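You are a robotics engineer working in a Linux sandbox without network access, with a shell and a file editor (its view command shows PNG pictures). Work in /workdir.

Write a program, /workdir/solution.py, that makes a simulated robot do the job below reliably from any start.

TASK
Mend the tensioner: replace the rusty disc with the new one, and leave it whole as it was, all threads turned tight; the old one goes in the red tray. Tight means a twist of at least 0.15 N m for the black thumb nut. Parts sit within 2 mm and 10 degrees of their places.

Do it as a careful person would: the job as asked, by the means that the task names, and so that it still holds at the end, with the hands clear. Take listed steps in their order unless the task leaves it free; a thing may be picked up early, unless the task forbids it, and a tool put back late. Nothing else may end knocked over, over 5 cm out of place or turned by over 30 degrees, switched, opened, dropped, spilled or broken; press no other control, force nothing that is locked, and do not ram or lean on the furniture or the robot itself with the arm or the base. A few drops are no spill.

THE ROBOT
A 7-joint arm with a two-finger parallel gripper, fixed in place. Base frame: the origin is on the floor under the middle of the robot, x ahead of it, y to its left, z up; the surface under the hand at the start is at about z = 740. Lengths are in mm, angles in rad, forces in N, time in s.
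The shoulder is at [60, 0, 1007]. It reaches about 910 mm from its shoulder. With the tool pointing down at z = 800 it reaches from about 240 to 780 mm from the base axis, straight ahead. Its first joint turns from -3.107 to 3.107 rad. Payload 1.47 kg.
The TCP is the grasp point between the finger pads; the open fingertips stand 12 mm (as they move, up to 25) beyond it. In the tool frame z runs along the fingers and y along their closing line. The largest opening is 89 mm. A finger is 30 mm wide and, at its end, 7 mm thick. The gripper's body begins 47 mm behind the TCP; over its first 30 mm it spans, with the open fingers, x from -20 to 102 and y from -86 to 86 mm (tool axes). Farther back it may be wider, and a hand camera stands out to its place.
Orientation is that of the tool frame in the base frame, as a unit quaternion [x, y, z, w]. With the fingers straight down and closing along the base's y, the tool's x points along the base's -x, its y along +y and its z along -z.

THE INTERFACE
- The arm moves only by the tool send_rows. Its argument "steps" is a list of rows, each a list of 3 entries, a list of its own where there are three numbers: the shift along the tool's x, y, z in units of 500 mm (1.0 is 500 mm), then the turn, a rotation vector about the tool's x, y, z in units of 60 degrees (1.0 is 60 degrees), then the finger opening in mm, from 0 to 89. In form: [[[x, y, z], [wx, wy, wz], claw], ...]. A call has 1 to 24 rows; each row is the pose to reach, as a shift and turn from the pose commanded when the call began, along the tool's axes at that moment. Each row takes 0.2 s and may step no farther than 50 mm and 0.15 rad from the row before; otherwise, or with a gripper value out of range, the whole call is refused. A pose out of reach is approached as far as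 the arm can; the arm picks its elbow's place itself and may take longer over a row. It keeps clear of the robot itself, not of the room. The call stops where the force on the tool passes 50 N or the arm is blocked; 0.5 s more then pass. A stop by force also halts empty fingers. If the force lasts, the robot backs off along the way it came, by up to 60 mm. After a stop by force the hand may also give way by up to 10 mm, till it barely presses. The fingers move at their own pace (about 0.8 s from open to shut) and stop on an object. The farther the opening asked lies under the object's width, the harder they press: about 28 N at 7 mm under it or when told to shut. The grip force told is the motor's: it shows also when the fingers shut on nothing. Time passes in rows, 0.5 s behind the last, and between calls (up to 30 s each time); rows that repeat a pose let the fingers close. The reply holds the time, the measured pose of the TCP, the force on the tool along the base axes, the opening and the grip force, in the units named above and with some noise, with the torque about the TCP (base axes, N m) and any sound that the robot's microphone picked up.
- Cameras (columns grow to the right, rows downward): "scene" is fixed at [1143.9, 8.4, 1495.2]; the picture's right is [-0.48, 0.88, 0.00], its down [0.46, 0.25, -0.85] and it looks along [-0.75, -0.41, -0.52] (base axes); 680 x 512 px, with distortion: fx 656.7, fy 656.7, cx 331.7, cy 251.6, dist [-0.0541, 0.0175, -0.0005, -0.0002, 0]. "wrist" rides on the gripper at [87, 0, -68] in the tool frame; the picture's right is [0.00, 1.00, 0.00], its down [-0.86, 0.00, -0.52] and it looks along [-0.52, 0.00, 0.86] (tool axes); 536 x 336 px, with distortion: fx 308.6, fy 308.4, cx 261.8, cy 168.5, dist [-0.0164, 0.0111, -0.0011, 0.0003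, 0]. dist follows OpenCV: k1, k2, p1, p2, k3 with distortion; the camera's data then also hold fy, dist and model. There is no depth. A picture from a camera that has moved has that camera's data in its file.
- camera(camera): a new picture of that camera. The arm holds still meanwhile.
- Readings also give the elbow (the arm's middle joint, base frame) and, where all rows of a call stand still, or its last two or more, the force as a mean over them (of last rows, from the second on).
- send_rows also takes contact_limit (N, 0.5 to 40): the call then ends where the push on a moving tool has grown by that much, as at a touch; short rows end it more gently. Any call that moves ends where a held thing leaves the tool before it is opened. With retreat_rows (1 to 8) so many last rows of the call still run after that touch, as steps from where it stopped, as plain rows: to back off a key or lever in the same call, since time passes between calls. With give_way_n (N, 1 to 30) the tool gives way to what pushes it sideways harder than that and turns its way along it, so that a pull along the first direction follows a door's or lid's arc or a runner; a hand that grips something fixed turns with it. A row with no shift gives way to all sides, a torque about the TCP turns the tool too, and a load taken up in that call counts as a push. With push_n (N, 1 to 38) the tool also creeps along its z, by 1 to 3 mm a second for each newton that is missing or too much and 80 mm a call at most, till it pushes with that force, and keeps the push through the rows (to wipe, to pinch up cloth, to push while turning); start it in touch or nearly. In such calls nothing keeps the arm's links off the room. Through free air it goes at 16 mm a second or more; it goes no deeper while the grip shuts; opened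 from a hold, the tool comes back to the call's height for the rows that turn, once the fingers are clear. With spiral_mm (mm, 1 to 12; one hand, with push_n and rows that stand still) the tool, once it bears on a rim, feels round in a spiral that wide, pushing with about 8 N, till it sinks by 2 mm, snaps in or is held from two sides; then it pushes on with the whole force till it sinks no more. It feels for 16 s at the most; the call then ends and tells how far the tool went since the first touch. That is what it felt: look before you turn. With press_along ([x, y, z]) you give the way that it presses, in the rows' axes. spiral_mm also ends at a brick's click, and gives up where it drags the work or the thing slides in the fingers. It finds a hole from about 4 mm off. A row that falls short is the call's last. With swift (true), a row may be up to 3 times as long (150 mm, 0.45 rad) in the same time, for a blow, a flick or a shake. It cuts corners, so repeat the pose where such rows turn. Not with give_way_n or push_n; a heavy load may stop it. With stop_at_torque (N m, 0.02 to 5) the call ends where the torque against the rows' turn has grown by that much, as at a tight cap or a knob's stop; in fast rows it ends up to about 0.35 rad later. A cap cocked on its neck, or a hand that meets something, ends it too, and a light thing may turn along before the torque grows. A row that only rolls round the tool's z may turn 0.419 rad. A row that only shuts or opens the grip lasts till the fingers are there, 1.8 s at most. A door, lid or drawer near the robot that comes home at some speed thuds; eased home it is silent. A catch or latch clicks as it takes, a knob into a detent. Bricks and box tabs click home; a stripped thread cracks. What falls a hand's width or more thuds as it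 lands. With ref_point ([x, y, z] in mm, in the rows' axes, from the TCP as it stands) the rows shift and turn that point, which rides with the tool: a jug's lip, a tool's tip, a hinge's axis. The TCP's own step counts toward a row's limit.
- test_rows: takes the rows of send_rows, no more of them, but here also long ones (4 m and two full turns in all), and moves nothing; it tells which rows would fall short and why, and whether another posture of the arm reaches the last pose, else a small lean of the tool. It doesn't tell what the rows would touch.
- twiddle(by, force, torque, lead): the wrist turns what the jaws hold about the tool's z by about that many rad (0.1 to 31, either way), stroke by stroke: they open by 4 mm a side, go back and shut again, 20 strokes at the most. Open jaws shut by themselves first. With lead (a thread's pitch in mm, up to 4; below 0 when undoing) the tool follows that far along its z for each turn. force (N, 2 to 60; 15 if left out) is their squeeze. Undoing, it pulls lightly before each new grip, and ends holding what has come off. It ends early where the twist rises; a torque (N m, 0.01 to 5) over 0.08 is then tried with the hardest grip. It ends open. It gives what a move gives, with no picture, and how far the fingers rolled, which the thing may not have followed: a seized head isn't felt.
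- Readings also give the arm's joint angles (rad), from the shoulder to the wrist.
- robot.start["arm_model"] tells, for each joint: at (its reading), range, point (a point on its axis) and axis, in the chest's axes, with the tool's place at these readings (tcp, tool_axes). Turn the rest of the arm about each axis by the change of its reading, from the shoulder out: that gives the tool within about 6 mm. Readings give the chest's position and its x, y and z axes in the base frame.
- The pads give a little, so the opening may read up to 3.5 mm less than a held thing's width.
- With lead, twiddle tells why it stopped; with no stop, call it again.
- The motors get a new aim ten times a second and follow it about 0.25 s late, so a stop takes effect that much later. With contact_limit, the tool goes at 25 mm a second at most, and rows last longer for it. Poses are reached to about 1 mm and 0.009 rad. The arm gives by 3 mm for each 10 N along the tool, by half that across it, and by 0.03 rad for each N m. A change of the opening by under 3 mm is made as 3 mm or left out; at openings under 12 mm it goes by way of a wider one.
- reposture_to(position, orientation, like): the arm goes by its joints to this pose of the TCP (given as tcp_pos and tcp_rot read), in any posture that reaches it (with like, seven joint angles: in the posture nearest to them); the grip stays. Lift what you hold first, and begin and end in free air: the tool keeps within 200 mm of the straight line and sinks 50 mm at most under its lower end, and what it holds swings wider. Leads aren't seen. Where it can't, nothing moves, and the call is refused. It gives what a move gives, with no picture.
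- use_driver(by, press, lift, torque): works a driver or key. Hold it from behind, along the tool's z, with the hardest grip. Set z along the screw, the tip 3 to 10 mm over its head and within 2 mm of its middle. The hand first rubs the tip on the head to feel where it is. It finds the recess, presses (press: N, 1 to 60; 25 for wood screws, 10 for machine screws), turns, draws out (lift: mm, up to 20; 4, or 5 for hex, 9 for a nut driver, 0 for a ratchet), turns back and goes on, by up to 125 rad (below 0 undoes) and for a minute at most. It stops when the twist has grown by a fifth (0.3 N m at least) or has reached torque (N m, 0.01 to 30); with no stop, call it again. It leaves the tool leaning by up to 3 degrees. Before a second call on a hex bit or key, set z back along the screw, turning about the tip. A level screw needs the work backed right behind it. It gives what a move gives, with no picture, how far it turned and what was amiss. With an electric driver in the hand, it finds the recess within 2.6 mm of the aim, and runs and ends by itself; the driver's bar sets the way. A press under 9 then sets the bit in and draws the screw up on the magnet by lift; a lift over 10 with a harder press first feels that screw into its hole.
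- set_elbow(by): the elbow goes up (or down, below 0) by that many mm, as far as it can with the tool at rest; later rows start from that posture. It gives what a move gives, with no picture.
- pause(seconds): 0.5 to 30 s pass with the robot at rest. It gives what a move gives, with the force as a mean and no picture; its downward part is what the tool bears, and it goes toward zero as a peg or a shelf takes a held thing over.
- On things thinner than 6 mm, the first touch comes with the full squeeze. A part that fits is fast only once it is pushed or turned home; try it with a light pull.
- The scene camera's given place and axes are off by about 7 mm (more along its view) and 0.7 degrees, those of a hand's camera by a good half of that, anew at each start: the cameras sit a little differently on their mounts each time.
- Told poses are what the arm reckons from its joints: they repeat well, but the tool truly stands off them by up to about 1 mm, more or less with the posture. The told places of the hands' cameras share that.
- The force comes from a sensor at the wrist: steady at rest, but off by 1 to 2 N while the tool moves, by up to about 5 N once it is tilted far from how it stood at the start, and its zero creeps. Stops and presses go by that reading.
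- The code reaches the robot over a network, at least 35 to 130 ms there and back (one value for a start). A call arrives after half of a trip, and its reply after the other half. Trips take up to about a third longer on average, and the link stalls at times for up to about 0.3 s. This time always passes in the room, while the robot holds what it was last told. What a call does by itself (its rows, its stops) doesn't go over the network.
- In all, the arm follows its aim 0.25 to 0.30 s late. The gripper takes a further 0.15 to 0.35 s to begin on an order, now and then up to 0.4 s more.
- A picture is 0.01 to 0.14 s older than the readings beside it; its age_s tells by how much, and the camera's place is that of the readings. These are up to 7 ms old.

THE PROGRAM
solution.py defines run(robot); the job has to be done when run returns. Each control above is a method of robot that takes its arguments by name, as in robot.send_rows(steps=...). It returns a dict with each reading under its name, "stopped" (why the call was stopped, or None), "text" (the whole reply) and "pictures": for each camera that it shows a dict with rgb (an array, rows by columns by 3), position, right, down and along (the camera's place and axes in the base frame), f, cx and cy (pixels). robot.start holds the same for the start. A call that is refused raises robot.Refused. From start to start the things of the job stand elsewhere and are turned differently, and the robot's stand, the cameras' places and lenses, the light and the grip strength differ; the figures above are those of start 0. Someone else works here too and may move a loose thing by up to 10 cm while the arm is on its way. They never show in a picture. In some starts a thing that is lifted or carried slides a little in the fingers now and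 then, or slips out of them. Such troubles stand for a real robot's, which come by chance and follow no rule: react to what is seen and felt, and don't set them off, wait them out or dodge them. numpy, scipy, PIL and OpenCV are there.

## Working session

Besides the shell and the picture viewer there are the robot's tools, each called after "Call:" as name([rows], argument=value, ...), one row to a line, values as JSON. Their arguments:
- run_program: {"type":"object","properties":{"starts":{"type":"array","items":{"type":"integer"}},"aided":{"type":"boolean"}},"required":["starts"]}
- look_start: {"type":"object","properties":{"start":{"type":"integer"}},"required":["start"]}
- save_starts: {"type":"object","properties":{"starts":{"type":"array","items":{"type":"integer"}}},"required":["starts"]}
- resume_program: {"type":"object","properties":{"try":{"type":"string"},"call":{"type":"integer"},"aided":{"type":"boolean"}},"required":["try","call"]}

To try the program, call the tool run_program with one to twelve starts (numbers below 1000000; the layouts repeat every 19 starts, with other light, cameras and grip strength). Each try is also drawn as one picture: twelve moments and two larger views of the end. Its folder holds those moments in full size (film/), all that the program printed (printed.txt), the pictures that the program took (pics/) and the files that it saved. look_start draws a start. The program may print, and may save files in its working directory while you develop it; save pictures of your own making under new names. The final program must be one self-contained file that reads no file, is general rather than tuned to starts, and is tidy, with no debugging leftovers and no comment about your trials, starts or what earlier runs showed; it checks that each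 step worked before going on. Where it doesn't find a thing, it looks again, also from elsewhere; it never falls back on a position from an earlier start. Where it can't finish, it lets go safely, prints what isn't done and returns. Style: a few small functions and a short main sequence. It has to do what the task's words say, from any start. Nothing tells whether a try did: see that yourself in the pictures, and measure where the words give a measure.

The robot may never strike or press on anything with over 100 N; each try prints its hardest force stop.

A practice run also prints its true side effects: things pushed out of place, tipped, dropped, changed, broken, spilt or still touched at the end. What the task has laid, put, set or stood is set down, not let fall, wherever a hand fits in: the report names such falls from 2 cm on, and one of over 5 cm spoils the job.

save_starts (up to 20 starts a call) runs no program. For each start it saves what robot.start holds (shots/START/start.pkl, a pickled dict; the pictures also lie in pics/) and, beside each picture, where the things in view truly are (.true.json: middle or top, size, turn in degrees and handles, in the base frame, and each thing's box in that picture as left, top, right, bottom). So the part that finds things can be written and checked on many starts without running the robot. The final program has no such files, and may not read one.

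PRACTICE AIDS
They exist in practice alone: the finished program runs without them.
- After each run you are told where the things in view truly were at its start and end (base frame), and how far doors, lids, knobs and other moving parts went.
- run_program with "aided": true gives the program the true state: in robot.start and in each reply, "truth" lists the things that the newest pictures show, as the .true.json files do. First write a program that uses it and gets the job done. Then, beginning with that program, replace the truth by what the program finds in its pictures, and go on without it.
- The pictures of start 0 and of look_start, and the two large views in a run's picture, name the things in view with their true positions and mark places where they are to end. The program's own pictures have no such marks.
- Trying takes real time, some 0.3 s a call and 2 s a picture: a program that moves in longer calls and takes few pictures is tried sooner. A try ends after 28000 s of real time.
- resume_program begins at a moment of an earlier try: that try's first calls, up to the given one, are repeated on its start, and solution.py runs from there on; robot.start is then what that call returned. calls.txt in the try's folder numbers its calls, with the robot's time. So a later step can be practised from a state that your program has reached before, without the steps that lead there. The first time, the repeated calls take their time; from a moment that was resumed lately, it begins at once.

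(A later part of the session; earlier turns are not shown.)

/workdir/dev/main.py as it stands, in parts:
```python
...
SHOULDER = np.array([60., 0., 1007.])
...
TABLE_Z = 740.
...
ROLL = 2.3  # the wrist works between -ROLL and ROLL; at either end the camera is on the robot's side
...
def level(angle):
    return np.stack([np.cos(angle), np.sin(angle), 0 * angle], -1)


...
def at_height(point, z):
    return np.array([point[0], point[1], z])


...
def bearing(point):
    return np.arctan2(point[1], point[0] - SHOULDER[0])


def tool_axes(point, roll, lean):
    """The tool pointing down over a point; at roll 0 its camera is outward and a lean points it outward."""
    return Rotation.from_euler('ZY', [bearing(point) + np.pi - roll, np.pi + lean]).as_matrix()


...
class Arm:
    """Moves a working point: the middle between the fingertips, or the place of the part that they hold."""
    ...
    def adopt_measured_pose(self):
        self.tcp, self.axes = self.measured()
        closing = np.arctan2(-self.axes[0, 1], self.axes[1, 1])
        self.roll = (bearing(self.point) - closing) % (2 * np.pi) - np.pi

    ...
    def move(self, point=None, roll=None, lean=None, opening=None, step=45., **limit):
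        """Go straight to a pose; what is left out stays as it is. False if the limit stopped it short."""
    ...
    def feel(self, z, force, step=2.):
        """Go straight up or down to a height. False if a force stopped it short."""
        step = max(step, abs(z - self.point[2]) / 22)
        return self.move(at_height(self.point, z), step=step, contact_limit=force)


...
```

```bash
cd /workdir; cat dev/main.py | sed -n 420,907p
```

```text
        axes = tool_axes(point, -ROLL, 0)
        tcp = point - axes @ self.offset
        self.reading = self.robot.reposture_to(position=list(tcp), like=[bearing(point), 0, 0, 1.9, 0, 1.25, -ROLL],
                                               orientation=list(Rotation.from_matrix(axes).as_quat()))
        self.tcp, self.axes, self.roll = tcp, axes, -ROLL

    def rest(self):
        self.reading = self.robot.pause(seconds=.5)
        self.check_load()

    def hold(self, part, place):
        tcp, axes = self.measured()
        self.load, self.offset = part, (place - tcp) @ axes

    def check_load(self):
        if self.load and self.reading['gripper_width'] < self.load.width - 8:
            raise Missed(f'the {self.load.name} has slipped')

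    def shut(self, part):
        with suppress(Unfinished):
            self.move(opening=part.width - 11)
        return abs(self.reading['gripper_width'] - part.width) < 2

    def release(self, part):
        self.load, self.offset = None, FINGERTIPS
        self.move(opening=part.width + 11)

    def move(self, point=None, roll=None, lean=None, opening=None, step=45., **limit):
        """Go straight to a pose; what is left out stays as it is. False if the limit stopped it short."""
        start = np.r_[self.point, self.roll, self.lean]
        goal = np.r_[self.point if point is None else point, self.roll if roll is None else roll,
                     self.lean if lean is None else lean]
        self.opening = self.opening if opening is None else opening
        way = goal - start
        turn = abs(way[3]) + abs(way[4]) + abs(bearing(goal) - bearing(start))
        upright = np.allclose([*way[:2], *self.offset[:2], *self.axes[:2, 2], goal[4]], 0)
        only_rolls = upright and abs(way[2]) < .2 * abs(way[3])
        count = int(np.ceil(max(np.linalg.norm(way[:3]) / step, turn / (.4 if only_rolls else .13), 1)))
        poses = np.linspace(start, goal, count + 1)[1:]
        return all(self.follow(poses[first:first + 23], limit) for first in range(0, count, 23))

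    def follow(self, poses, limit):
        rows = []
        for pose in poses:
            axes = tool_axes(pose, *pose[3:])
            tcp = pose[:3] - axes @ self.offset
            turn = Rotation.from_matrix(self.axes.T @ axes).as_rotvec()
            turn[2] += 2 * np.pi * np.round((pose[3] - self.roll - turn[2]) / (2 * np.pi))
            rows.append([list((tcp - self.tcp) @ self.axes / 500), list(turn / (np.pi / 3)), self.opening])
        self.reading = self.robot.send_rows(steps=rows, **limit)
        stopped = self.reading['stopped'] or ''
        self.tcp, self.axes, self.roll, self.lean = tcp, axes, pose[3], pose[4]
        if "row's line" in stopped:
            self.tcp = at_height(tcp, self.reading['tcp_pos'][2])
        astray = np.linalg.norm(self.tcp - self.reading['tcp_pos']) > 8
        if astray or stopped and "row's line" not in stopped:
            self.adopt_measured_pose()
        self.check_load()
        if (astray or stopped) and not (stopped and limit):
            raise Unfinished('the arm did not get where it was sent')
        return not stopped

    def feel(self, z, force, step=2.):
        """Go straight up or down to a height. False if a force stopped it short."""
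        step = max(step, abs(z - self.point[2]) / 22)
        return self.move(at_height(self.point, z), step=step, contact_limit=force)


# The job

class Job:
    def __init__(self, robot):
        self.robot, self.arm = robot, Arm(robot)
        self.mount = np.zeros(6)
        self.stud = self.tray = at_height(self.arm.point, TABLE_Z)  # the stud's axis at the table's height
        self.fitted = {RUSTY, *STACK}
        self.places, self.spots = {}, []
        self.looks = {}  # for each part that has fallen, the ways it may lie
        self.lookalikes = []  # places of things mistaken for the part that is being fetched

    @property
    def table_z(self):
        return self.stud[2]

    def look(self):
        self.arm.rest()
        return View(self.robot.camera(camera='wrist')['pictures']['wrist'], self.mount)

    def rise(self):
        if self.arm.point[2] < self.table_z + CLEAR - 3:
            self.arm.move(at_height(self.arm.point, self.table_z + CLEAR), step=15)

    def travel(self, over, height=CLEAR, roll=-ROLL, lean=0., opening=None):
        """Go over a place, as far as the arm reaches, keeping above the stud."""
        arm = self.arm
        self.rise()
        if arm.wound_up():
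            arm.move(within_reach(at_height(arm.point, self.table_z + HIGH)), lean=0.)
            arm.face(arm.point)
        if abs(roll - arm.roll) > 1.3:
            if arm.lean:
                arm.move(within_reach(arm.point), lean=0.)
            arm.move(roll=roll)
        arm.move(within_reach(at_height(over, self.table_z + height), lean), roll, lean, opening,
                 step=25 if arm.load else 45)

    def look_from(self, over, height, rolls):
        for roll in rolls:
            self.travel(over, height, roll)
            yield self.look()

    def look_round(self, near, height=CLEAR + 25):
        """Views from over a place, and then from all round higher up."""
        opening = None if self.arm.load else 89
        self.travel(near, height, opening=opening)
        yield self.look()
        for over in (near, self.stud, *self.spots[:2]):
            yield from self.look_from(over, HIGH, (-1.6, 1.6, ROLL, 0, -ROLL))

    def others(self, part):
        """The middles of the other loose things."""
        parts = [place + other.height / 2 * UP for other, place in self.places.items() if other is not part]
        return parts + [place + part.height / 2 * UP for place in self.lookalikes]

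    def find(self, view, part, guess, span):
        places = (find_part(view, look, guess, span, self.stud, self.others(part))
                  for look in self.looks.get(part, [part]))
        return next((place for place in places if place is not None), None)

    def locate(self, part, near, views):
        """Find a loose part. A place counts once it is seen from two sides, which rules out printed pictures."""
        sightings = [near]

        def confirm(view):
            for sighting in sightings:
                place = self.find(view, part, sighting, 4)
                if place is not None and apart(view.behind(place, sighting[2]), sighting) < 5:
                    return place
            for guess, span in ((near, 110), (at_height(view.origin, near[2]), 340)):
                place = self.find(view, part, guess, span)
                if place is not None and apart(place, SHOULDER) < reach(self.table_z + CLEAR, MOST_LEAN):
                    sightings.append(place)
            return None

        self.places[part], view = search(part.name, confirm, chain(views, self.look_round(near)))
        return view

    def touch_nut(self):
        """The height of the nut's top, by touch."""
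        self.travel(self.stud, roll=self.arm.roll, opening=16)
        self.arm.move(self.stud + (NUT_TOP + 12) * UP)
        if self.arm.feel(self.table_z + NUT_TOP - 12, 3, step=1.3):
            raise Unfinished('the thumb nut was not felt where it was seen')
        z = self.arm.point[2] - .9
        self.arm.move(self.arm.point + 6 * UP)
        return z

    def measure_stud(self):
        """Measure the stud's axis, the table's height and the camera's mount; gives the views taken for it."""
        self.stud, _ = search('block', lambda view: find_block(view, self.stud), self.look_round(self.stud, HIGH - 20))
        views = []
        for height, rolls, span in ((HIGH - 20, (-ROLL, 0, ROLL), 20), (CLEAR, (ROLL, 0, -ROLL), 6)):
            views += self.look_from(self.stud, height, rolls)
            self.mount, self.stud = calibrate(views, self.mount, self.stud, span)
        self.stud = at_height(self.stud, self.touch_nut() - NUT_TOP)
        self.mount, self.stud = calibrate([*views, self.look()], self.mount, self.stud, 4)
        return views

    def find_tensioner(self):
        """Look where the scene camera shows a block, then all round, until one proves to be the tensioner."""
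        middle = at_height(SHOULDER, self.table_z)
        lookouts = [(middle + 500 * level(angle), 330) for angle in (0, .8, 1.6, -.8, -1.6)]
        if (guess := find_block(View(self.robot.start['pictures']['scene']), middle, 800)) is not None:
            lookouts.insert(0, (guess, 150))
        for guess, span in lookouts:
            self.arm.face(guess)
            view = self.look()
            if (block := find_block(view, guess, span)) is not None:
                self.stud = block
                with suppress(Unfinished):
                    return [view, *self.measure_stud()]
                self.travel(self.arm.point, HIGH, opening=89)
        raise Unfinished('the tensioner was not found')

    def survey(self):
        """Find the tensioner, room for its parts, the tray and the new disc."""
        views = [view.remount(self.mount) for view in self.find_tensioner()]
        self.spots = parking_spots(views, self.stud)
        if len(self.spots) < len(STACK):
            raise Unfinished('there is no room on the table for the parts')
        self.tray, _ = search('red tray', lambda view: find_tray(view, self.stud, 400),
                              chain(views, self.look_round(self.stud)))
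        self.locate(NEW, self.stud + 18 * UP, views)

    def go_over_stud(self, roll=-ROLL, lean=0., opening=None):
        """Come to stand over the stud, wherever the block now is; gives the view from there."""
        for _ in range(4):
            self.travel(self.stud, CLEAR, roll, lean, opening)
            view = self.look()
            stud = find_stud(view, self.stud)
            if stud is None:
                stud, _ = search('stud', lambda view: find_stud(view, self.stud), self.look_round(self.stud))
            steady, self.stud = apart(stud, self.stud) < 2, stud
            if steady:
                return view
        raise Unfinished('the block does not stay in its place')

    def regrip_nut(self, height, roll):
        self.arm.release(NUT)
        self.arm.move(self.stud + (height + NUT.grip) * UP, step=15)
        self.arm.move(roll=roll)
        if not self.arm.shut(NUT):
            raise Missed('the thumb nut is not between the fingers')

    def pull_nut(self, height):
        """Give the gripped nut a light pull; True if it comes off."""
        if not self.arm.feel(self.arm.point[2] + 9, 4, step=1):
            return False
        self.arm.hold(NUT, self.stud + (height + 9) * UP)
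        self.fitted.remove(NUT)
        return True

    def unscrew_nut(self):
        """Turn the nut stroke by stroke until a light pull takes it off."""
        arm, height = self.arm, NUT_TOP - NUT.height
        self.go_over_stud(ROLL, opening=NUT.width + 11)
        for _ in range(16):
            self.regrip_nut(height, ROLL)
            arm.move(arm.point + LEAD * UP, -ROLL)
            height = min(height + LEAD, NUT.seat + 1)
            if height > NUT.seat - 1 and self.pull_nut(height):
                return
        raise Unfinished('the thumb nut does not come off')

    def take_off(self, part):
        """Grip the top part of the stack and draw it off the stud."""
        arm = self.arm
        self.go_over_stud(opening=part.width + 11)
        place = self.stud + part.seat * UP
        arm.move(place + 20 * UP, step=15)
        arm.feel(place[2] + part.grip, 3)
        self.fitted.discard(part)
        self.grip(part, place)

    def fetch(self, part, attempt):
        """Find a loose part and pick it up; one that has fallen the wrong way up is turned over first."""
        near = self.places[part]
        view = self.locate(part, near, [])
        look = self.inspect(part, near) if part in self.looks else part
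        self.pick_up(part, look, view, attempt)
        if look.tips:
            self.turn_over(part, look.tips)
            raise Missed(f'the {part.name} had to be turned over')

    def inspect(self, part, near):
        """See from three sides how a fallen part lies; if it is not the part, the search goes back to near."""
        place = self.places[part]
        look = best_look(list(self.look_from(place, CLEAR, (ROLL, 0, -ROLL))), FALLEN[part], place)
        if look is None:
            self.lookalikes.append(place)
            self.places[part] = near
            raise Missed(f'something else was taken for the {part.name}')
        self.looks[part] = [look]
        return look

    def pick_up(self, part, look, view, attempt):
        """Grip a loose part after a close look at it; later attempts come from other sides."""
        arm, place = self.arm, self.places[part]
        lean = next((lean for lean in np.arange(0, MOST_LEAN, .02)
                     if apart(place, SHOULDER) < reach(self.table_z + CLEAR, lean)), MOST_LEAN)
        rolls = clear_rolls(view, look, place, self.stud, lean)
        self.travel(place, CLEAR, rolls[attempt // 2 % len(rolls)], lean, part.width + 11)
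        arm.move(place + 45 * UP, step=25)
        place = self.find(self.look(), part, place, 25)
        if place is None:
            raise Missed(f'the {part.name} is not where it was')
        self.places[part] = place
        arm.move(place + 40 * UP)
        if arm.feel(place[2] + 6, 3, step=4):
            arm.feel(place[2] - 3, 3, step=1.5)
        if arm.point[2] > place[2] + 2.5 + 15 * lean:
            raise Missed(f'the fingers do not get down beside the {part.name}')
        self.grip(part, place)

    def grip(self, part, place):
        if not self.arm.shut(part):
            raise Missed(f'the {part.name} is not between the fingers')
        self.arm.hold(part, place)
        if not self.arm.feel(max(place[2] + 12, min(self.table_z + STUD_TOP + 4, place[2] + 50)), 12, step=4):
            raise Missed(f'the {part.name} does not come free')

    def see_load(self, view):
        """Measure how the held part sits between the fingers; it may have slid along the pads."""
        arm, part = self.arm, self.arm.load
        tcp, axes = arm.measured()
        expected = tcp + axes @ arm.offset
        row = expected + np.arange(-10, 10, .3)[:, None] * np.cross(axes[:, 1], UP)
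        rows = [row + height * UP for height in range(-6, 7)]
        fits = [view.fit(places[view.match(places, part.rims).argmax()], part.rims, 1.2) for places in rows]
        place, score = max(fits, key=lambda fit: fit[1] - .06 * np.linalg.norm(fit[0] - expected))
        if score > .8:
            arm.hold(part, place)

    def bring(self, part, put):
        """Fetch a part from wherever it is and put it; start over when it gets away."""
        self.lookalikes = []
        for attempt in range(12):
            try:
                if part in self.fitted:
                    self.take_off(part)
                elif not self.arm.load:
                    self.fetch(part, attempt)
                return put(part)
            except Missed as reason:
                print(f'Trying again: {reason}.')
                self.recover(part)
        raise Unfinished(f'the {part.name} keeps getting away')

    def recover(self, part):
        """Open the hand and note where to look for the part; one that slips over the stud may be on it."""
        last = at_height(self.arm.point, self.table_z)
        if self.arm.load or part not in self.places:
            self.places[part] = last
        if self.arm.load or part in self.looks:
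            self.looks[part] = FALLEN[part]
        self.fitted.discard(part)
        if self.arm.load and apart(last, self.stud) < 8:
            self.fitted.add(part)
        self.arm.release(part)
        self.rise()

    def set_down(self, part, place, roll=-ROLL):
        """Lower the held part on to a place and let go. False if something is in the way."""
        arm = self.arm
        self.travel(place, roll=roll)
        arm.move(place + 24 * UP, step=25)
        if arm.feel(place[2] + 8, 3, step=4):
            arm.feel(place[2] - 8, 3)
        if arm.point[2] > place[2] + max(0, -part.grip) + 5:
            return False
        self.places[part] = at_height(arm.point, place[2])
        arm.release(part)
        self.rise()
        return True

    def tip(self, part, place, turn):
        """Grip a part with the hand nearly flat, swing the hand up and over and let go. Gives its new place."""
        arm, ahead = self.arm, level(bearing(place) - self.arm.roll)
        arm.offset = FINGERTIPS - [15, 0, 0]
        corner = place + (part.width / 2 - 11) * ahead
        arm.move(corner + 50 * UP, opening=part.width + 30, step=25)
        for lean, opening in ((FLAT, part.width - 11), (FLAT - turn, part.width + 30)):
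            arm.move(lean=lean)
            arm.feel(place[2] + 24, 3, step=4)
            arm.feel(place[2] - 4, 3, step=1.5)
            arm.move(opening=opening)
            arm.move(corner + 50 * UP, step=15)
        arm.move(lean=0.)
        arm.offset = FINGERTIPS
        return corner + part.height / 2 * ahead

    def turn_over(self, part, tips):
        """Put the held part down where the hand has room and tip it over there."""
        views = list(self.look_from(self.stud, HIGH, (-ROLL, -1, 1, ROLL)))
        if self.set_down(part, *tipping_spot(views, self.stud, self.others(part))):
            for turn in tips:
                self.places[part] = self.tip(part, self.places[part], turn)

    def park(self, part):
        for spot in self.spots:
            if all(apart(spot, other) > 50 for other in self.others(part)) and self.set_down(part, spot):
                return
        raise Unfinished(f'there is no room to put the {part.name} down')

    def discard(self, part):
        """Lay the part in the tray and see that it lies there."""
        for _ in range(3):
            near = at_height(self.tray, self.table_z)
            self.tray, _ = search('red tray', lambda view: find_tray(view, near, 200), self.look_round(near))
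            if self.set_down(part, self.tray):
                break
        else:
            raise Unfinished('the red tray is not free')
        place = self.find(self.look(), part, self.places[part], 25)
        if place is None or abs(place[2] - self.tray[2]) > 1:
            raise Missed(f'the {part.name} is not seen in the tray')

    def slide_on(self, part, shift):
        """Lower the held part over the stud, with a twist where it catches. True once it is down."""
        arm, seat = self.arm, self.table_z + part.seat
        arm.move(self.stud + shift + (STUD_TOP + 3) * UP, step=15)
        for twist in (.8, -.8, 0):
            arm.feel(seat - 4, 5)
            if arm.point[2] < seat + (STUD_TOP - part.seat) / 4:
                return True
            arm.move(arm.point - 1.5 * UP, arm.roll + twist)
        return False

    def put_on(self, part):
        """Put the held part in its place on the stud, or else put it down to be gripped anew."""
        arm = self.arm
        roll = -.4 if arm.lean else -ROLL
        for shift in [np.zeros(3), *circle(1.5, 3)]:
            self.see_load(self.go_over_stud(roll, arm.lean))
            if self.slide_on(part, shift):
                arm.release(part)
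                self.fitted.add(part)
                self.places.pop(part, None)
                return
        self.park(part)
        raise Missed(f'the {part.name} does not go on the stud')

    def start_thread(self, nut):
        """Put the held nut on and turn it under a light push until it withstands a light pull."""
        for _ in range(4):
            self.put_on(nut)
            self.go_over_stud(opening=nut.width + 11)
            self.regrip_nut(nut.seat, -ROLL)
            self.arm.move(self.arm.point - 2 * UP)
            self.arm.move(roll=ROLL)
            self.regrip_nut(nut.seat - LEAD, ROLL)
            if not self.pull_nut(nut.seat - LEAD):
                return
        raise Unfinished('the thumb nut does not take on its thread')

    def run_nut_down(self):
        """Turn the nut stroke by stroke until it bears."""
        height = NUT.seat - LEAD
        for _ in range(16):
            self.regrip_nut(height, -ROLL)
            height = max(height - LEAD, NUT_TOP - NUT.height)
            if not self.arm.move(self.stud + (height + NUT.grip) * UP, ROLL, stop_at_torque=.1):
                return self.arm.release(NUT)
        raise Unfinished('the thumb nut does not come to bear')

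    def tighten_nut(self):
        """Turn the nut on in small steps, pressing the block to the table, until the twist stays high enough."""
        arm = self.arm
        for _ in range(8):
            self.go_over_stud(opening=NUT.width + 11)
            self.regrip_nut(NUT_TOP - NUT.height + 1, -ROLL)
            arm.move(arm.point - 2.5 * UP)
            twists = []
            while len(twists) < 25:
                arm.move(roll=arm.roll + .1)
                twists.append(arm.reading['ft_torque'][2])
                if np.sum(np.array(twists[-8:]) > TIGHT) >= 5:
                    print(f'The thumb nut is tight with {np.median(twists[-5:]):.2f} N m.')
                    return arm.release(NUT)
            arm.release(NUT)
        raise Unfinished('the thumb nut does not get tight')

    def check_height(self):
        if abs(self.touch_nut() - self.table_z - NUT_TOP) > 1.7:
            raise Unfinished('the tensioner does not stand as high as it did')

    def withdraw(self):
        """Put down what is still held and take the hand clear."""
        if part := self.arm.load:
            try:
                self.park(part)
            except Unfinished:
                self.arm.release(part)
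        self.arm.move(opening=max(self.arm.opening, 40))
        if self.spots:
            self.travel(self.spots[0], HIGH)


def run(robot):
    job = Job(robot)
    steps = [('survey the table', job.survey),
             ('unscrew the thumb nut', job.unscrew_nut),
             *((f'take off the {part.name}', partial(job.bring, part, job.park)) for part in STACK),
             ('lay the rusty disc in the tray', partial(job.bring, RUSTY, job.discard)),
             *((f'put on the {part.name}', partial(job.bring, part, job.put_on))
               for part in (NEW, UPPER, WASHER, SPRING)),
             ('start the nut on its thread', partial(job.bring, NUT, job.start_thread)),
             ('run the nut down', job.run_nut_down),
             ('tighten the nut', job.tighten_nut),
             ('check the height of the stack', job.check_height)]
    for done, (_, step) in enumerate(steps):
        try:
            step()
        except (Unfinished, robot.Refused) as reason:
            print(f'Stopped: {reason}. Not done: {", ".join(name for name, _ in steps[done:])}.')
            break
    with suppress(Unfinished, robot.Refused):
        job.withdraw()
```

```bash
cd /workdir; tail -12 runs/038_start0/calls.txt | cut -c1-600; cat dev/debug.py; cat dev/x_drop.py
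```

```text
268 411.6 s pause
269 411.6 s camera
270 413.0 s send_rows
271 416.0 s send_rows
272 417.2 s send_rows
273 420.2 s send_rows
274 421.2 s send_rows
275 423.8 s send_rows
276 424.8 s pause
277 424.9 s camera
278 425.9 s send_rows
279 426.8 s send_rows


# ---- development tracing ----
import pickle as _pk, time as _time, traceback as _tb
np.set_printoptions(precision=1, suppress=True, linewidth=200)
_LOG = open('log.txt', 'w'); _S = dict(depth=0, n=0, last=None, truth={}, job=None, t=0)
def _log(*a): print('%6.1f' % _S['t'], '  ' * _S['depth'], *a, file=_LOG, flush=True)
def _f(x):
    if isinstance(x, Part): return x.name + (' tips %d axis %.1f %.1f' % (len(x.tips), *x.axis[:2]) if x.tips else '')
    if isinstance(x, (View, Job, Arm)) or callable(x): return '.'
    if isinstance(x, (tuple, list)): return '(' + ','.join(_f(y) for y in x[:8]) + ')'
    if isinstance(x, (float, np.floating)): return '%.2f' % x
    if isinstance(x, np.ndarray): return str(x) if x.size < 9 else 'arr'
    return str(x)[:40]
def _trace(fn, name):
    def w(*a, **k):
        _log('>', name, ' '.join(_f(x) for x in a if _f(x) != '.'), *[f'{q}={_f(v)}' for q, v in k.items()]); _S['depth'] += 1; t = _time.process_time()
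        try: r = fn(*a, **k)
        except Exception as e:
            _S['depth'] -= 1; _log('!', name, type(e).__name__, e); raise
        _S['depth'] -= 1
        if r is not None or name.startswith('find'): _log('<', name, _f(r), 'cpu %.1f' % (_time.process_time() - t))
        return r
    return w
for _n in list(vars(Job)):
    if callable(getattr(Job, _n)) and _n[0] != '_' and _n not in ('look', 'rise', 'find', 'others', 'travel', 'look_round', 'look_from'): setattr(Job, _n, _trace(getattr(Job, _n), _n))
for _n in ('find_block', 'find_tray', 'find_stud', 'find_part', 'parking_spots', 'clear_rolls', 'best_look', 'tipping_spot'): globals()[_n] = _trace(globals()[_n], _n)
_cal = calibrate
def calibrate(*a):
    m, s = _cal(*a); _log('calibrate', m[:3], np.round(m[3:] * 1000), s); return m, s
_hold = Arm.hold
def _h(self, part, place): _hold(self, part, place); _log('hold', part.name, place, 'offset', self.offset)
Arm.hold = _h
_ji = Job.__init__
def _j(self, robot): _ji(self, robot); _S['job'] = self
Job.__init__ = _j
class _Proxy:
    def __init__(s, r): s._r = r; s.start = r.start; s.Refused = r.Refused
    def __getattr__(s, name):
        def call(**k):
            _S['n'] += 1
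            r = getattr(s._r, name)(**k)
            if name == 'camera':
                j = _S['job']; r2 = dict(r, last=_S['last'], mount=j.mount, stud=j.stud)
                _pk.dump(r2, open('v%03d.pkl' % _S['n'], 'wb'))
                tr = [(t['name'][:5], np.round(t['centre'], 1).tolist(), round(t['tilt']), *([round(t['yaw'])] if t['name'][:4] in ('blac', 'gree') else [])) for t in r.get('truth', []) if 'centre' in t and t['name'][:4] in ('disc', 'rust', 'cone', 'bras', 'blac', 'gree')]
                ch = [t for t in tr if t[1:] not in _S['truth'].get(t[0], [])]
                for t in tr: _S['truth'].setdefault(t[0], []).append(t[1:])
                _log('#%d' % _S['n'], 'camera', *ch)
                if j.arm.load and 'truth' in r:
                    tcp, ax = j.arm.measured()
                    for t in r['truth']:
                        if 'centre' in t and np.linalg.norm(t['centre'] - tcp) < 45 and t['size'][0] < 40:
                            _log('inhand', t['name'][:5], (t['centre'] - t['size'][2] / 2 * UP - tcp) @ ax - j.arm.offset, 'tilt', t['tilt'])
                return r
            _S['last'] = {q: v for q, v in r.items() if q != 'pictures'}; _S['t'] = r['time_s']
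            extra = [l[:160] for l in r['text'].split('\n') if any(q in l for q in ('sound', 'heard', 'out of reach', 'left', 'spiral', 'went'))]
            _log('#%d' % _S['n'], name[:5], len(k.get('steps', [])), *[f'{q[:7]}={v}' for q, v in k.items() if q not in ('steps', 'position', 'orientation', 'like', 'seconds')],
                 'p', np.array(r['tcp_pos']), 'F', np.array(r.get('mean force', r['ft_force'])), 'T', r['ft_torque'], 'w', r['gripper_width'], 'j', np.array(r['joint angles'])[[2, 6]], (r['stopped'] or '')[:60], *extra)
            return r
        return call
_run = run
def run(robot):
    try: _run(_Proxy(robot))
    except Exception:
        _log(_tb.format_exc()); raise

# ---- practice harness: let go of parts with a tilted hand, to exercise the recovery ----
_rng = np.random.default_rng(int(np.sum(np.abs(np.float64([1, 2, 3])))))
_todo = {}
def _drop(job, part):
    arm = job.arm
    spot = job.spots[4] if len(job.spots) > 4 else job.spots[-1]
    spot = min(job.spots, key=lambda s: -min([apart(s, p) for q, p in job.places.items() if q is not part] + [apart(s, job.stud) - 60]))
    job.travel(spot, CLEAR, -np.pi / 2)
    arm.move(lean=_rng.uniform(.95, 1.19))
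    arm.move(spot + _rng.uniform(55, 75) * UP)
    _log('DROP', part.name)
    load, arm.load = arm.load, None
    arm.move(opening=50); arm.move(spot + CLEAR * UP); arm.move(lean=0.)
    arm.load = load
    raise Missed('dropped')
def _wrap(name):
    fn = getattr(Job, name)
    def w(self, part, *a):
        if _todo.pop((name, part.name), None): _drop(self, part)
        return fn(self, part, *a)
    setattr(Job, name, w)
for _n in ('park', 'put_on', 'discard'): _wrap(_n)
_run0 = _run
def _run(robot):
    global _rng
    _rng = np.random.default_rng(int(robot.start['pictures']['scene']['rgb'].sum()) % 100000)
    opts = [('park', p.name) for p in STACK] + [('put_on', p.name) for p in (*STACK, NEW, NEW, SPRING)] + [('discard', RUSTY.name)]
    for i in _rng.permutation(len(opts))[:4]: _todo[opts[i]] = True
    _log('PLAN', list(_todo)); _run0(robot)
```

```bash
cd /workdir; python3 -c "
import pickle,glob
for f in sorted(glob.glob('runs/038_start0/v*.pkl')):
    r=pickle.load(open(f,'rb')); l=r['last']
    print(f[-7:], l['joint angles'], l['tcp_pos'], l['elbow'])
"; grep -n "repos" runs/038_start*/log.txt | cut -c1-200; diff dev/main_v29.py dev/main_v30.py
```

```text
003.pkl [-1.073, -0.267, -0.072, 2.108, -0.017, 1.3, -2.288] [222.1, -365.6, 1039.4] [44.0, 21.9, 1303.1]
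006.pkl [-1.068, 0.302, -0.11, 1.721, 0.038, 1.119, -2.323] [279.9, -510.2, 945.5] [121.2, -122.9, 1270.9]
009.pkl [-1.073, 0.307, -0.112, 1.717, 0.04, 1.117, -2.33] [277.8, -512.4, 944.5] [121.0, -124.0, 1271.0]
013.pkl [-0.862, 0.321, -0.356, 1.717, 0.126, 1.122, -0.084] [277.3, -512.4, 944.5] [137.2, -116.9, 1269.9]
017.pkl [-0.586, 0.382, -0.686, 1.705, 0.267, 1.148, 2.117] [277.8, -512.5, 944.4] [164.1, -108.8, 1264.0]
020.pkl [-0.627, 0.428, -0.628, 1.801, 0.298, 1.007, 2.098] [274.7, -511.8, 889.5] [170.9, -118.9, 1256.0]
024.pkl [-0.915, 0.368, -0.293, 1.808, 0.129, 0.981, -0.086] [275.1, -511.3, 889.6] [141.0, -130.1, 1261.9]
028.pkl [-1.18, 0.356, 0.009, 1.808, -0.009, 0.977, -2.292] [274.8, -511.5, 889.6] [118.0, -140.0, 1263.2]
034.pkl [-1.176, 0.375, 0.007, 1.826, -0.009, 0.941, -2.29] [275.7, -511.2, 875.0] [120.1, -143.9, 1260.0]
039.pkl [-0.579, 0.442, -0.682, 1.801, 0.319, 1.012, 2.091] [275.1, -511.2, 889.0] [176.8, -115.9, 1254.9]
093.pkl [-0.986, -0.269, 0.012, 2.478, 0.002, 0.932, -2.299] [267.9, -306.0, 914.6] [44.9, 23.0, 1303.0]
096.pkl [-1.093, -0.337, 0.11, 2.388, 0.038, 1.086, -1.634] [267.6, -306.0, 964.6] [43.0, 45.0, 1301.0]
100.pkl [-1.798, -0.155, 0.787, 2.396, 0.147, 0.859, 2.187] [278.8, -340.8, 889.9] [98.0, 0.1, 1302.0]
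104.pkl [-1.59, -0.129, 0.579, 2.396, 0.099, 0.857, -0.077] [278.7, -341.2, 890.1] [89.1, -6.0, 1302.8]
108.pkl [-1.431, -0.119, 0.424, 2.398, 0.068, 0.855, -2.351] [278.7, -340.6, 889.8] [83.0, -10.0, 1304.0]
113.pkl [-1.689, 0.082, 0.682, 2.48, -0.084, 0.595, 1.211] [278.9, -340.4, 809.9] [85.0, -68.0, 1296.0]
124.pkl [-1.443, 0.302, 0.312, 1.676, -0.094, 1.182, -2.239] [275.3, -511.5, 965.2] [93.1, -132.1, 1272.1]
127.pkl [-1.288, 0.29, 0.131, 1.679, -0.038, 1.176, -0.979] [275.0, -511.7, 965.2] [104.0, -126.1, 1272.9]
131.pkl [-1.107, 0.284, -0.073, 1.686, 0.024, 1.171, 0.981] [275.8, -510.6, 965.1] [116.1, -120.0, 1273.2]
134.pkl [-1.0, 0.291, -0.197, 1.682, 0.061, 1.173, 2.255] [276.2, -511.4, 964.9] [123.1, -118.1, 1272.9]
158.pkl [-0.288, -0.632, -0.846, 2.576, -0.525, 1.079, -1.861] [180.2, -307.3, 915.3] [-90.0, 3.0, 1263.9]
161.pkl [-0.443, -0.613, -0.649, 2.484, -0.387, 1.192, -1.253] [179.9, -307.7, 965.1] [-75.0, 29.1, 1270.9]
165.pkl [-1.225, -0.374, 0.003, 2.648, 0.003, 0.862, 2.299] [172.7, -310.3, 889.8] [41.0, 55.0, 1299.0]
169.pkl [-0.838, -0.394, -0.38, 2.639, -0.188, 0.881, 0.154] [173.4, -310.6, 889.7] [0.0, 37.0, 1296.1]
173.pkl [-0.415, -0.517, -0.792, 2.625, -0.447, 0.946, -1.941] [173.0, -310.6, 889.7] [-57.8, 11.0, 1280.0]
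177.pkl [-0.377, -0.243, -0.895, 2.726, -0.34, 0.595, -1.761] [173.0, -310.2, 810.1] [9.0, -23.9, 1299.1]
192.pkl [-0.457, 0.494, -0.834, 1.796, 0.419, 1.035, -2.58] [275.9, -511.5, 889.5] [195.1, -110.0, 1248.0]
206.pkl [-0.44, 0.506, -0.862, 1.791, 0.445, 1.049, -2.597] [276.2, -510.8, 889.4] [199.0, -109.0, 1247.1]
220.pkl [-0.38, 0.552, -0.946, 1.784, 0.51, 1.072, -2.635] [275.1, -511.7, 889.3] [210.9, -105.9, 1241.0]
235.pkl [0.063, -0.672, -0.883, 2.576, -0.569, 1.1, -1.822] [266.4, -256.3, 914.9] [-93.1, -49.9, 1257.1]
238.pkl [-0.096, -0.635, -0.686, 2.484, -0.412, 1.204, -1.227] [266.6, -256.6, 964.6] [-84.0, -20.1, 1266.8]
242.pkl [-0.831, -0.367, 0.044, 2.641, 0.026, 0.866, 2.283] [294.7, -234.1, 889.8] [23.9, 42.9, 1299.0]
246.pkl [-0.463, -0.386, -0.319, 2.641, -0.157, 0.873, 0.127] [294.5, -233.8, 889.7] [-4.9, 13.9, 1297.0]
250.pkl [-0.028, -0.489, -0.745, 2.625, -0.408, 0.93, -1.974] [294.4, -234.5, 889.4] [-44.2, -33.1, 1284.0]
254.pkl [-0.002, -0.218, -0.826, 2.724, -0.29, 0.585, -1.801] [294.8, -234.1, 809.6] [30.9, -39.2, 1301.0]
269.pkl [-0.386, 0.545, -0.937, 1.784, 0.503, 1.072, -2.634] [275.2, -511.4, 889.9] [209.1, -106.0, 1241.1]
277.pkl [0.339, 0.215, -1.869, 2.274, 0.258, 0.948, -2.499] [94.9, -429.1, 910.7] [121.0, -31.9, 1297.1]
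runs/038_start0/log.txt:6:   6.5      #1 repos 0 p [ 222.  -365.6 1039.4] F [ 0.2 -0.1  0. ] T [0.02, 0.04, 0.0] w 88.8 j [-0.1 -2.3] 
runs/038_start16/log.txt:6:   5.0      #1 repos 0 p [ 169.2 -384.9 1039.4] F [-0.2  0.   0. ] T [0.01, -0.03, 0.0] w 88.8 j [-0.  -2.3] 
runs/038_start3/log.txt:6:   1.5      #1 repos 0 p [ 410.5  192.2 1039.1] F [ 0.1  0.1 -0.2] T [-0.01, 0.02, 0.0] w 88.8 j [ 0.  -2.3] 
runs/038_start4/log.txt:6:   5.2      #1 repos 0 p [ 189.9 -377.8 1039.4] F [ 0.   0.  -0.1] T [0.01, 0.0, 0.0] w 88.7 j [-0.  -2.3] 
runs/038_start5/log.txt:6:   1.6      #1 repos 0 p [ 436.8  133.9 1039.5] F [0.1 0.  0.2] T [-0.02, 0.02, 0.01] w 89.0 j [-0.  -2.3] 
412,413c412,419
<     def stand(self, point):
<         """Take up the working posture."""
---
>     def wound_up(self):
>         """Whether the first and third joints have drifted far against each other."""
>         first, _, third = self.reading['joint angles'][:3]
>         return abs(first) > 2.2 or abs(third) > 1.4
> 
>     def face(self, place):
>         """Take up the working posture, high over the table and turned towards a place."""
>         point = at_height(SHOULDER, TABLE_Z + 275) + 400 * level(bearing(place))
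509a516,518
>         if arm.wound_up():
>             arm.move(within_reach(at_height(arm.point, self.table_z + HIGH)), lean=0.)
>             arm.face(arm.point)
586c595
<             self.arm.stand(middle + 400 * level(bearing(guess)) + 275 * UP)
---
>             self.arm.face(guess)
```

```bash
cd /workdir; cat dev/main.py > solution.py; cat >> solution.py <<'EOF'

def run(robot):
    arm = Arm(robot)
    print(robot.start['joint angles'], robot.start['tcp_pos'], robot.start['gripper_width'])
    arm.opening = 17
    p0 = arm.point
    for out, z, roll, lk in ((400, 275, -ROLL, None), (430, 200, -ROLL, None), (480, 250, -ROLL, None), (400, 275, -1.6, None), (400, 275, 0, None), (480, 250, 0, None), (400, 275, -ROLL, 'none')):
        point = at_height(SHOULDER, TABLE_Z + z) + out * level(bearing(p0))
        axes = tool_axes(point, roll, 0)
        tcp = point - axes @ arm.offset
        k = dict(like=[bearing(point), 0, 0, 1.9, 0, 1.25, roll]) if lk is None else {}
        try:
            r = robot.reposture_to(position=list(tcp), orientation=list(Rotation.from_matrix(axes).as_quat()), **k)
            print(out, z, roll, lk, 'OK', r['joint angles'], r['tcp_pos'], r['text'][:300])
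            break
        except robot.Refused as e:
            print(out, z, roll, lk, 'refused', e)
EOF
```

```text
(no output)
```

Call:
resume_program(try="038_start0", call=278)

```text
start 0: the program ran to its end; ended at 427 s after 7 calls; force stops 0; side effects: tension worn is still touched; picture: runs/039_start0/film.png
truly, at the start (base frame, mm): green service block middle [277.0, -511.0, 791.0], turned 143.0 degrees; disc middle [422.0, -419.0, 760.0], turned 8.0 degrees; disc middle [277.0, -511.0, 804.0], turned 143.0 degrees; brass pressure washer middle [277.0, -511.0, 810.0], turned 143.0 degrees; cone spring middle [277.0, -511.0, 822.0], turned 143.0 degrees; black thumb nut middle [277.0, -511.0, 837.0], turned 143.0 degrees; rusty disc middle [277.0, -511.0, 800.0], turned 143.0 degrees; red tray top [94.0, -430.0, 744.0], turned 146.0 degrees; peg board middle [486.0, -440.0, 752.0], turned -172.0 degrees
truly, at the end (base frame, mm): green service block middle [277.0, -511.0, 791.0], turned 143.0 degrees; disc middle [422.0, -419.0, 760.0], turned 8.0 degrees; disc middle [259.0, -324.0, 742.0], turned 124.0 degrees; brass pressure washer middle [193.0, -343.0, 744.0], turned 142.0 degrees; cone spring middle [303.0, -385.0, 748.0], turned 153.0 degrees; black thumb nut middle [241.0, -385.0, 747.0], turned -33.0 degrees; rusty disc middle [93.0, -398.0, 1021.0], turned 125.0 degrees; red tray top [94.0, -430.0, 744.0], turned 146.0 degrees; red tray middle [94.0, -430.0, 751.0], turned 146.0 degrees; yellow t-shirt middle [-194.0, -572.0, 748.0], its own corners (two of the hem, then the upper outer ends) [[-73.0, -638.0, 742.0], [-75.0, -631.0, 756.0], [-175.0, -709.0, 749.0], [-185.0, -718.0, 750.0]], the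 middle of its top edge [-97.0, -476.0, 763.0], 32% lying open
[0.419, 0.316, -2.002, 2.183, 0.325, 1.115, -2.559] [94.8, -428.7, 960.7] 27.5
400 275 -2.3 None refused it found no way there; nothing moved
430 200 -2.3 None refused it found no way there; nothing moved
480 250 -2.3 None refused it found no way there; nothing moved
400 275 -1.6 None refused it found no way there; nothing moved
400 275 0 None refused it found no way there; nothing moved
480 250 0 None refused it found no way there; nothing moved
400 275 -2.3 none OK [0.531, 0.49, -2.227, 2.089, 0.387, 1.384, -2.644] [92.2, -398.6, 1039.6] time_s: 427.3
tcp_pos: [92.2, -398.6, 1039.6]
tcp_rot: [0.92, 0.393, 0.0, -0.001]
ft_force: [-0.4, -0.2, -0.6]
ft_torque: [0.03, -0.07, 0.01]
gripper_width: 27.5
finger_force: 27.1
joint angles: [0.531, 0.49, -2.227, 2.089, 0.387, 1.384, -2.644]
elbow: [175.9, 20.1, 1281.0]
chest position: [-0.0, -0
```

```bash
cd /workdir; cat dev/main.py > solution.py; cat >> solution.py <<'EOF'

def run(robot):
    arm = Arm(robot)
    print(robot.start['joint angles'], robot.start['tcp_pos'], robot.start['gripper_width'])
    p0 = arm.point
    point = at_height(SHOULDER, TABLE_Z + 275) + 400 * level(bearing(p0))
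    axes = tool_axes(point, -ROLL, 0)
    tcp = point - axes @ arm.offset
    b = bearing(point)
    for third in (0, -.5, -1, -1.5, -1, -.5, 0, 0):
        k = dict(like=[b - third, 0, third, 1.9, 0, 1.25, -ROLL])
        try:
            r = robot.reposture_to(position=list(tcp), orientation=list(Rotation.from_matrix(axes).as_quat()), **k)
            print(third, 'OK', r['joint angles'], r['tcp_pos'], r['time_s'])
        except robot.Refused as e:
            print(third, 'refused', e)
EOF
```

```text
(no output)
```

Call:
resume_program(try="038_start0", call=278)

```text
start 0: the program ran to its end; ended at 426 s after 8 calls; force stops 0; side effects: tension worn is still touched; picture: runs/040_start0/film.png
truly, at the start (base frame, mm): green service block middle [277.0, -511.0, 791.0], turned 143.0 degrees; disc middle [422.0, -419.0, 760.0], turned 8.0 degrees; disc middle [277.0, -511.0, 804.0], turned 143.0 degrees; brass pressure washer middle [277.0, -511.0, 810.0], turned 143.0 degrees; cone spring middle [277.0, -511.0, 822.0], turned 143.0 degrees; black thumb nut middle [277.0, -511.0, 837.0], turned 143.0 degrees; rusty disc middle [277.0, -511.0, 800.0], turned 143.0 degrees; red tray top [94.0, -430.0, 744.0], turned 146.0 degrees; peg board middle [486.0, -440.0, 752.0], turned -172.0 degrees
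truly, at the end (base frame, mm): green service block middle [277.0, -511.0, 791.0], turned 143.0 degrees; disc middle [422.0, -419.0, 760.0], turned 8.0 degrees; disc middle [259.0, -324.0, 742.0], turned 124.0 degrees; brass pressure washer middle [193.0, -343.0, 744.0], turned 142.0 degrees; cone spring middle [303.0, -385.0, 748.0], turned 153.0 degrees; black thumb nut middle [241.0, -385.0, 747.0], turned -33.0 degrees; rusty disc middle [96.0, -428.0, 942.0], turned 125.0 degrees; red tray top [94.0, -430.0, 744.0], turned 146.0 degrees; red tray middle [94.0, -430.0, 751.0], turned 146.0 degrees; yellow t-shirt middle [-194.0, -572.0, 748.0], its own corners (two of the hem, then the upper outer ends) [[-73.0, -638.0, 742.0], [-75.0, -631.0, 756.0], [-175.0, -709.0, 749.0], [-185.0, -718.0, 750.0]], the middle of its top edge [-97.0, -476.0, 763.0], 32% lying open; tensioner leaflet middle [291.0, -760.0, 873.0], turned 162.0 degrees; peg board middle [486.0, -440.0, 752.0], turned -172.0 degrees
[0.419, 0.316, -2.002, 2.183, 0.325, 1.115, -2.559] [94.8, -428.7, 960.7] 27.5
0 refused it found no way there; nothing moved
-0.5 refused it found no way there; nothing moved
-1 refused it found no way there; nothing moved
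-1.5 refused it found no way there; nothing moved
-1 refused it found no way there; nothing moved
-0.5 refused it found no way there; nothing moved
0 refused it found no way there; nothing moved
0 refused it found no way there; nothing moved
```

```bash
cd /workdir; cat dev/main.py > solution.py; cat >> solution.py <<'EOF'

def run(robot):
    arm = Arm(robot)
    arm.opening = 17
    print(robot.start['joint angles'], robot.start['tcp_pos'], robot.start['gripper_width'])
    p0 = arm.point
    def attempt(name, b, like, out=400, z=275):
        point = at_height(SHOULDER, TABLE_Z + z) + out * level(b)
        axes = tool_axes(point, -ROLL, 0)
        tcp = point - axes @ arm.offset
        try:
            r = robot.reposture_to(position=list(tcp), orientation=list(Rotation.from_matrix(axes).as_quat()), like=like)
            print(name, 'OK', r['joint angles'], r['tcp_pos'], r['time_s'])
            arm.reading = r; arm.adopt_measured_pose()
            return True
        except robot.Refused as e:
            print(name, 'refused', e)
    b = bearing(p0)
    attempt('current', b, list(robot.start['joint angles']))
    attempt('third -1.8', b, [b + 1.8, .3, -1.8, 2.1, .3, 1.3, -2.6])
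    for bb in (b, b + .2, b + .4, b + .8, b + 1.2):
        if attempt('bearing %.1f' % bb, bb, [bb, 0, 0, 1.9, 0, 1.25, -ROLL]): break
    attempt('back', b, [b, 0, 0, 1.9, 0, 1.25, -ROLL])
EOF
```

```text
(no output)
```

Call:
resume_program(try="038_start0", call=278)

```text
start 0: the program ran to its end; ended at 428 s after 8 calls; force stops 0; side effects: tension worn is still touched; picture: runs/041_start0/film.png
truly, at the start (base frame, mm): green service block middle [277.0, -511.0, 791.0], turned 143.0 degrees; disc middle [422.0, -419.0, 760.0], turned 8.0 degrees; disc middle [277.0, -511.0, 804.0], turned 143.0 degrees; brass pressure washer middle [277.0, -511.0, 810.0], turned 143.0 degrees; cone spring middle [277.0, -511.0, 822.0], turned 143.0 degrees; black thumb nut middle [277.0, -511.0, 837.0], turned 143.0 degrees; rusty disc middle [277.0, -511.0, 800.0], turned 143.0 degrees; red tray top [94.0, -430.0, 744.0], turned 146.0 degrees; peg board middle [486.0, -440.0, 752.0], turned -172.0 degrees
truly, at the end (base frame, mm): green service block middle [277.0, -511.0, 791.0], turned 143.0 degrees; disc middle [422.0, -419.0, 760.0], turned 8.0 degrees; disc middle [259.0, -324.0, 742.0], turned 124.0 degrees; brass pressure washer middle [193.0, -343.0, 744.0], turned 142.0 degrees; cone spring middle [303.0, -385.0, 748.0], turned 153.0 degrees; black thumb nut middle [241.0, -385.0, 747.0], turned -33.0 degrees; rusty disc middle [94.0, -398.0, 1021.0], turned 125.0 degrees; red tray top [94.0, -430.0, 744.0], turned 146.0 degrees; red tray middle [94.0, -430.0, 751.0], turned 146.0 degrees; yellow t-shirt middle [-194.0, -572.0, 748.0], its own corners (two of the hem, then the upper outer ends) [[-73.0, -638.0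, 742.0], [-75.0, -631.0, 756.0], [-175.0, -709.0, 749.0], [-185.0, -718.0, 750.0]], the middle of its top edge [-97.0, -476.0, 763.0], 32% lying open
[0.419, 0.316, -2.002, 2.183, 0.325, 1.115, -2.559] [94.8, -428.7, 960.7] 27.5
current OK [0.531, 0.49, -2.227, 2.089, 0.389, 1.384, -2.644] [93.0, -398.9, 1040.0] 427.0
third -1.8 OK [0.531, 0.49, -2.227, 2.089, 0.389, 1.384, -2.644] [93.0, -399.0, 1039.9] 427.8
bearing -1.5 refused it found no way there; nothing moved
bearing -1.3 refused it found no way there; nothing moved
bearing -1.1 refused it found no way there; nothing moved
bearing -0.7 refused it found no way there; nothing moved
bearing -0.3 refused it found no way there; nothing moved
back refused it found no way there; nothing moved
```

```bash
cd /workdir; cat dev/main.py > solution.py; cat >> solution.py <<'EOF'

def run(robot):
    arm = Arm(robot)
    arm.opening = 17
    J = lambda: print('  ', arm.reading['joint angles'], arm.reading['tcp_pos'], arm.reading['elbow'], arm.reading['time_s'])
    J()
    p0 = arm.point
    arm.move(at_height(p0, 770), step=25); arm.feel(738, 3); arm.move(opening=40); arm.move(p0, step=25); J()
    def attempt(name, b, like, out=400, z=275):
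        point = at_height(SHOULDER, TABLE_Z + z) + out * level(b)
        axes = tool_axes(point, -ROLL, 0)
        tcp = point - axes @ arm.offset
        try:
            r = robot.reposture_to(position=list(tcp), orientation=list(Rotation.from_matrix(axes).as_quat()), like=like)
            print(name, 'OK', r['joint angles'], r['tcp_pos'], r['time_s'])
            arm.reading = r; arm.adopt_measured_pose()
            return True
        except robot.Refused as e:
            print(name, 'refused', e)
    b = bearing(p0)
    if attempt('empty', b, [b, 0, 0, 1.9, 0, 1.25, -ROLL]): return
    arm.move(at_height(SHOULDER, TABLE_Z + 200) + 540 * level(b)); J()
    arm.reading = robot.set_elbow(by=100); J(); print(arm.reading['text'])
    arm.reading = robot.set_elbow(by=100); J()
    attempt('after', b, [b, 0, 0, 1.9, 0, 1.25, -ROLL])
EOF
```

```text
(no output)
```

Call:
resume_program(try="038_start0", call=278)

```text
start 0: the program ran to its end; ended at 437 s after 5 calls; force stops 0; side effects: none; picture: runs/042_start0/film.png
truly, at the start (base frame, mm): green service block middle [277.0, -511.0, 791.0], turned 143.0 degrees; disc middle [422.0, -419.0, 760.0], turned 8.0 degrees; disc middle [277.0, -511.0, 804.0], turned 143.0 degrees; brass pressure washer middle [277.0, -511.0, 810.0], turned 143.0 degrees; cone spring middle [277.0, -511.0, 822.0], turned 143.0 degrees; black thumb nut middle [277.0, -511.0, 837.0], turned 143.0 degrees; rusty disc middle [277.0, -511.0, 800.0], turned 143.0 degrees; red tray top [94.0, -430.0, 744.0], turned 146.0 degrees; peg board middle [486.0, -440.0, 752.0], turned -172.0 degrees
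truly, at the end (base frame, mm): green service block middle [277.0, -511.0, 791.0], turned 143.0 degrees; disc middle [422.0, -419.0, 760.0], turned 8.0 degrees; disc middle [259.0, -324.0, 742.0], turned 124.0 degrees; brass pressure washer middle [193.0, -343.0, 744.0], turned 142.0 degrees; cone spring middle [303.0, -385.0, 748.0], turned 153.0 degrees; black thumb nut middle [241.0, -385.0, 747.0], turned -33.0 degrees; rusty disc middle [95.0, -428.0, 746.0], turned 127.0 degrees; red tray top [94.0, -430.0, 744.0], turned 146.0 degrees; red tray middle [94.0, -430.0, 751.0], turned 146.0 degrees; yellow t-shirt middle [-194.0, -572.0, 748.0], its own corners (two of the hem, then the upper outer ends) [[-73.0, -638.0, 742.0], [-75.0, -631.0, 756.0], [-175.0, -709.0, 749.0], [-185.0, -718.0, 750.0]], the middle of its top edge [-97.0, -476.0, 763.0], 32% lying open
   [0.419, 0.316, -2.002, 2.183, 0.325, 1.115, -2.559] [94.8, -428.7, 960.7] [143.0, -15.1, 1292.1] 425.9
   [-0.246, -0.321, -1.147, 2.182, -0.33, 1.117, -2.032] [95.0, -429.0, 961.1] [-21.9, -28.9, 1292.0] 434.8
empty OK [-1.438, -0.271, -0.045, 2.112, -0.01, 1.297, -2.285] [93.1, -398.6, 1039.9] 436.9
```

```bash
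cd /workdir; cat dev/main.py > solution.py; cat >> solution.py <<'EOF'

def run(robot):
    arm = Arm(robot)
    arm.opening = 17
    J = lambda: print('  ', arm.reading['joint angles'], arm.reading['tcp_pos'], arm.reading['elbow'], arm.reading['time_s'])
    J()
    p0 = arm.point
    arm.move(at_height(p0, 770), step=25); J(); arm.move(p0, step=25); J()
    def attempt(name, b, like, out=400, z=275):
        point = at_height(SHOULDER, TABLE_Z + z) + out * level(b)
        axes = tool_axes(point, -ROLL, 0)
        tcp = point - axes @ arm.offset
        try:
            r = robot.reposture_to(position=list(tcp), orientation=list(Rotation.from_matrix(axes).as_quat()), like=like)
            print(name, 'OK', r['joint angles'], r['tcp_pos'], r['time_s'])
            arm.reading = r; arm.adopt_measured_pose()
            return True
        except robot.Refused as e:
            print(name, 'refused', e)
    b = bearing(p0)
    if attempt('held', b, [b, 0, 0, 1.9, 0, 1.25, -ROLL]): return
    arm.move(at_height(SHOULDER, TABLE_Z + 200) + 540 * level(b)); J()
    arm.reading = robot.set_elbow(by=100); J(); print(arm.reading['text'])
    arm.reading = robot.set_elbow(by=100); J()
    attempt('after', b, [b, 0, 0, 1.9, 0, 1.25, -ROLL])
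EOF
```

```text
(no output)
```

Call:
resume_program(try="038_start0", call=278)

```text
start 0: the program ran to its end; ended at 438 s after 7 calls; force stops 0; side effects: tension worn is still touched; picture: runs/043_start0/film.png
truly, at the start (base frame, mm): green service block middle [277.0, -511.0, 791.0], turned 143.0 degrees; disc middle [422.0, -419.0, 760.0], turned 8.0 degrees; disc middle [277.0, -511.0, 804.0], turned 143.0 degrees; brass pressure washer middle [277.0, -511.0, 810.0], turned 143.0 degrees; cone spring middle [277.0, -511.0, 822.0], turned 143.0 degrees; black thumb nut middle [277.0, -511.0, 837.0], turned 143.0 degrees; rusty disc middle [277.0, -511.0, 800.0], turned 143.0 degrees; red tray top [94.0, -430.0, 744.0], turned 146.0 degrees; peg board middle [486.0, -440.0, 752.0], turned -172.0 degrees
truly, at the end (base frame, mm): green service block middle [277.0, -511.0, 791.0], turned 143.0 degrees; disc middle [422.0, -419.0, 760.0], turned 8.0 degrees; disc middle [259.0, -324.0, 742.0], turned 124.0 degrees; brass pressure washer middle [193.0, -343.0, 744.0], turned 142.0 degrees; cone spring middle [303.0, -385.0, 748.0], turned 153.0 degrees; black thumb nut middle [241.0, -385.0, 747.0], turned -33.0 degrees; rusty disc middle [94.0, -398.0, 1021.0], turned 125.0 degrees; red tray top [94.0, -430.0, 744.0], turned 146.0 degrees; red tray middle [94.0, -430.0, 751.0], turned 146.0 degrees; yellow t-shirt middle [-194.0, -572.0, 748.0], its own corners (two of the hem, then the upper outer ends) [[-73.0, -638.0, 742.0], [-75.0, -631.0, 756.0], [-175.0, -709.0, 749.0], [-185.0, -718.0, 750.0]], the middle of its top edge [-97.0, -476.0, 763.0], 32% lying open
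   [0.419, 0.316, -2.002, 2.183, 0.325, 1.115, -2.559] [94.8, -428.7, 960.7] [143.0, -15.1, 1292.1] 425.9
   [-0.429, 0.356, -1.042, 2.367, 0.513, 0.653, -2.669] [94.8, -428.9, 794.9] [156.9, -93.9, 1272.0] 427.9
   [0.419, 0.312, -2.0, 2.18, 0.312, 1.117, -2.546] [94.7, -429.1, 961.5] [143.0, -14.9, 1293.0] 429.9
held refused it found no way there; nothing moved
   [0.707, -0.471, -1.998, 1.731, -0.457, 1.239, -1.984] [104.8, -538.3, 964.3] [-25.0, -135.1, 1258.0] 432.0
   [0.997, -0.309, -2.393, 1.749, -0.23, 1.175, -2.138] [104.1, -537.9, 964.3] [21.9, -125.0, 1273.9] 433.2
time_s: 433.2
tcp_pos: [104.1, -537.9, 964.3]
tcp_rot: [0.919, 0.393, -0.002, -0.001]
ft_force: [-0.7, -0.1, -0.6]
ft_torque: [0.02, -0.13, 0.01]
gripper_width: 27.5
finger_force: 27.1
joint angles: [0.997, -0.309, -2.393, 1.749, -0.23, 1.175, -2.138]
elbow: [21.9, -125.0, 1273.9]
out of reach, approached as far as the arm can: row 1
chest position: [-0.0, -0.1, 1007.0]
chest axes: [[1.0, 0.0, 0.0], [0.0, 1.0, 0.0], [0.0, 0.0, 1.0]]
   [0.997, -0.311, -2.391, 1.749, -0.232, 1.175, -2.136] [104.1, -538.0, 964.2] [21.9, -125.0, 1273.9] 434.1
after OK [-1.429, -0.269, -0.054, 2.11, -0.014, 1.299, -2.286] [92.5, -398.6, 1039.6] 437.9
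```

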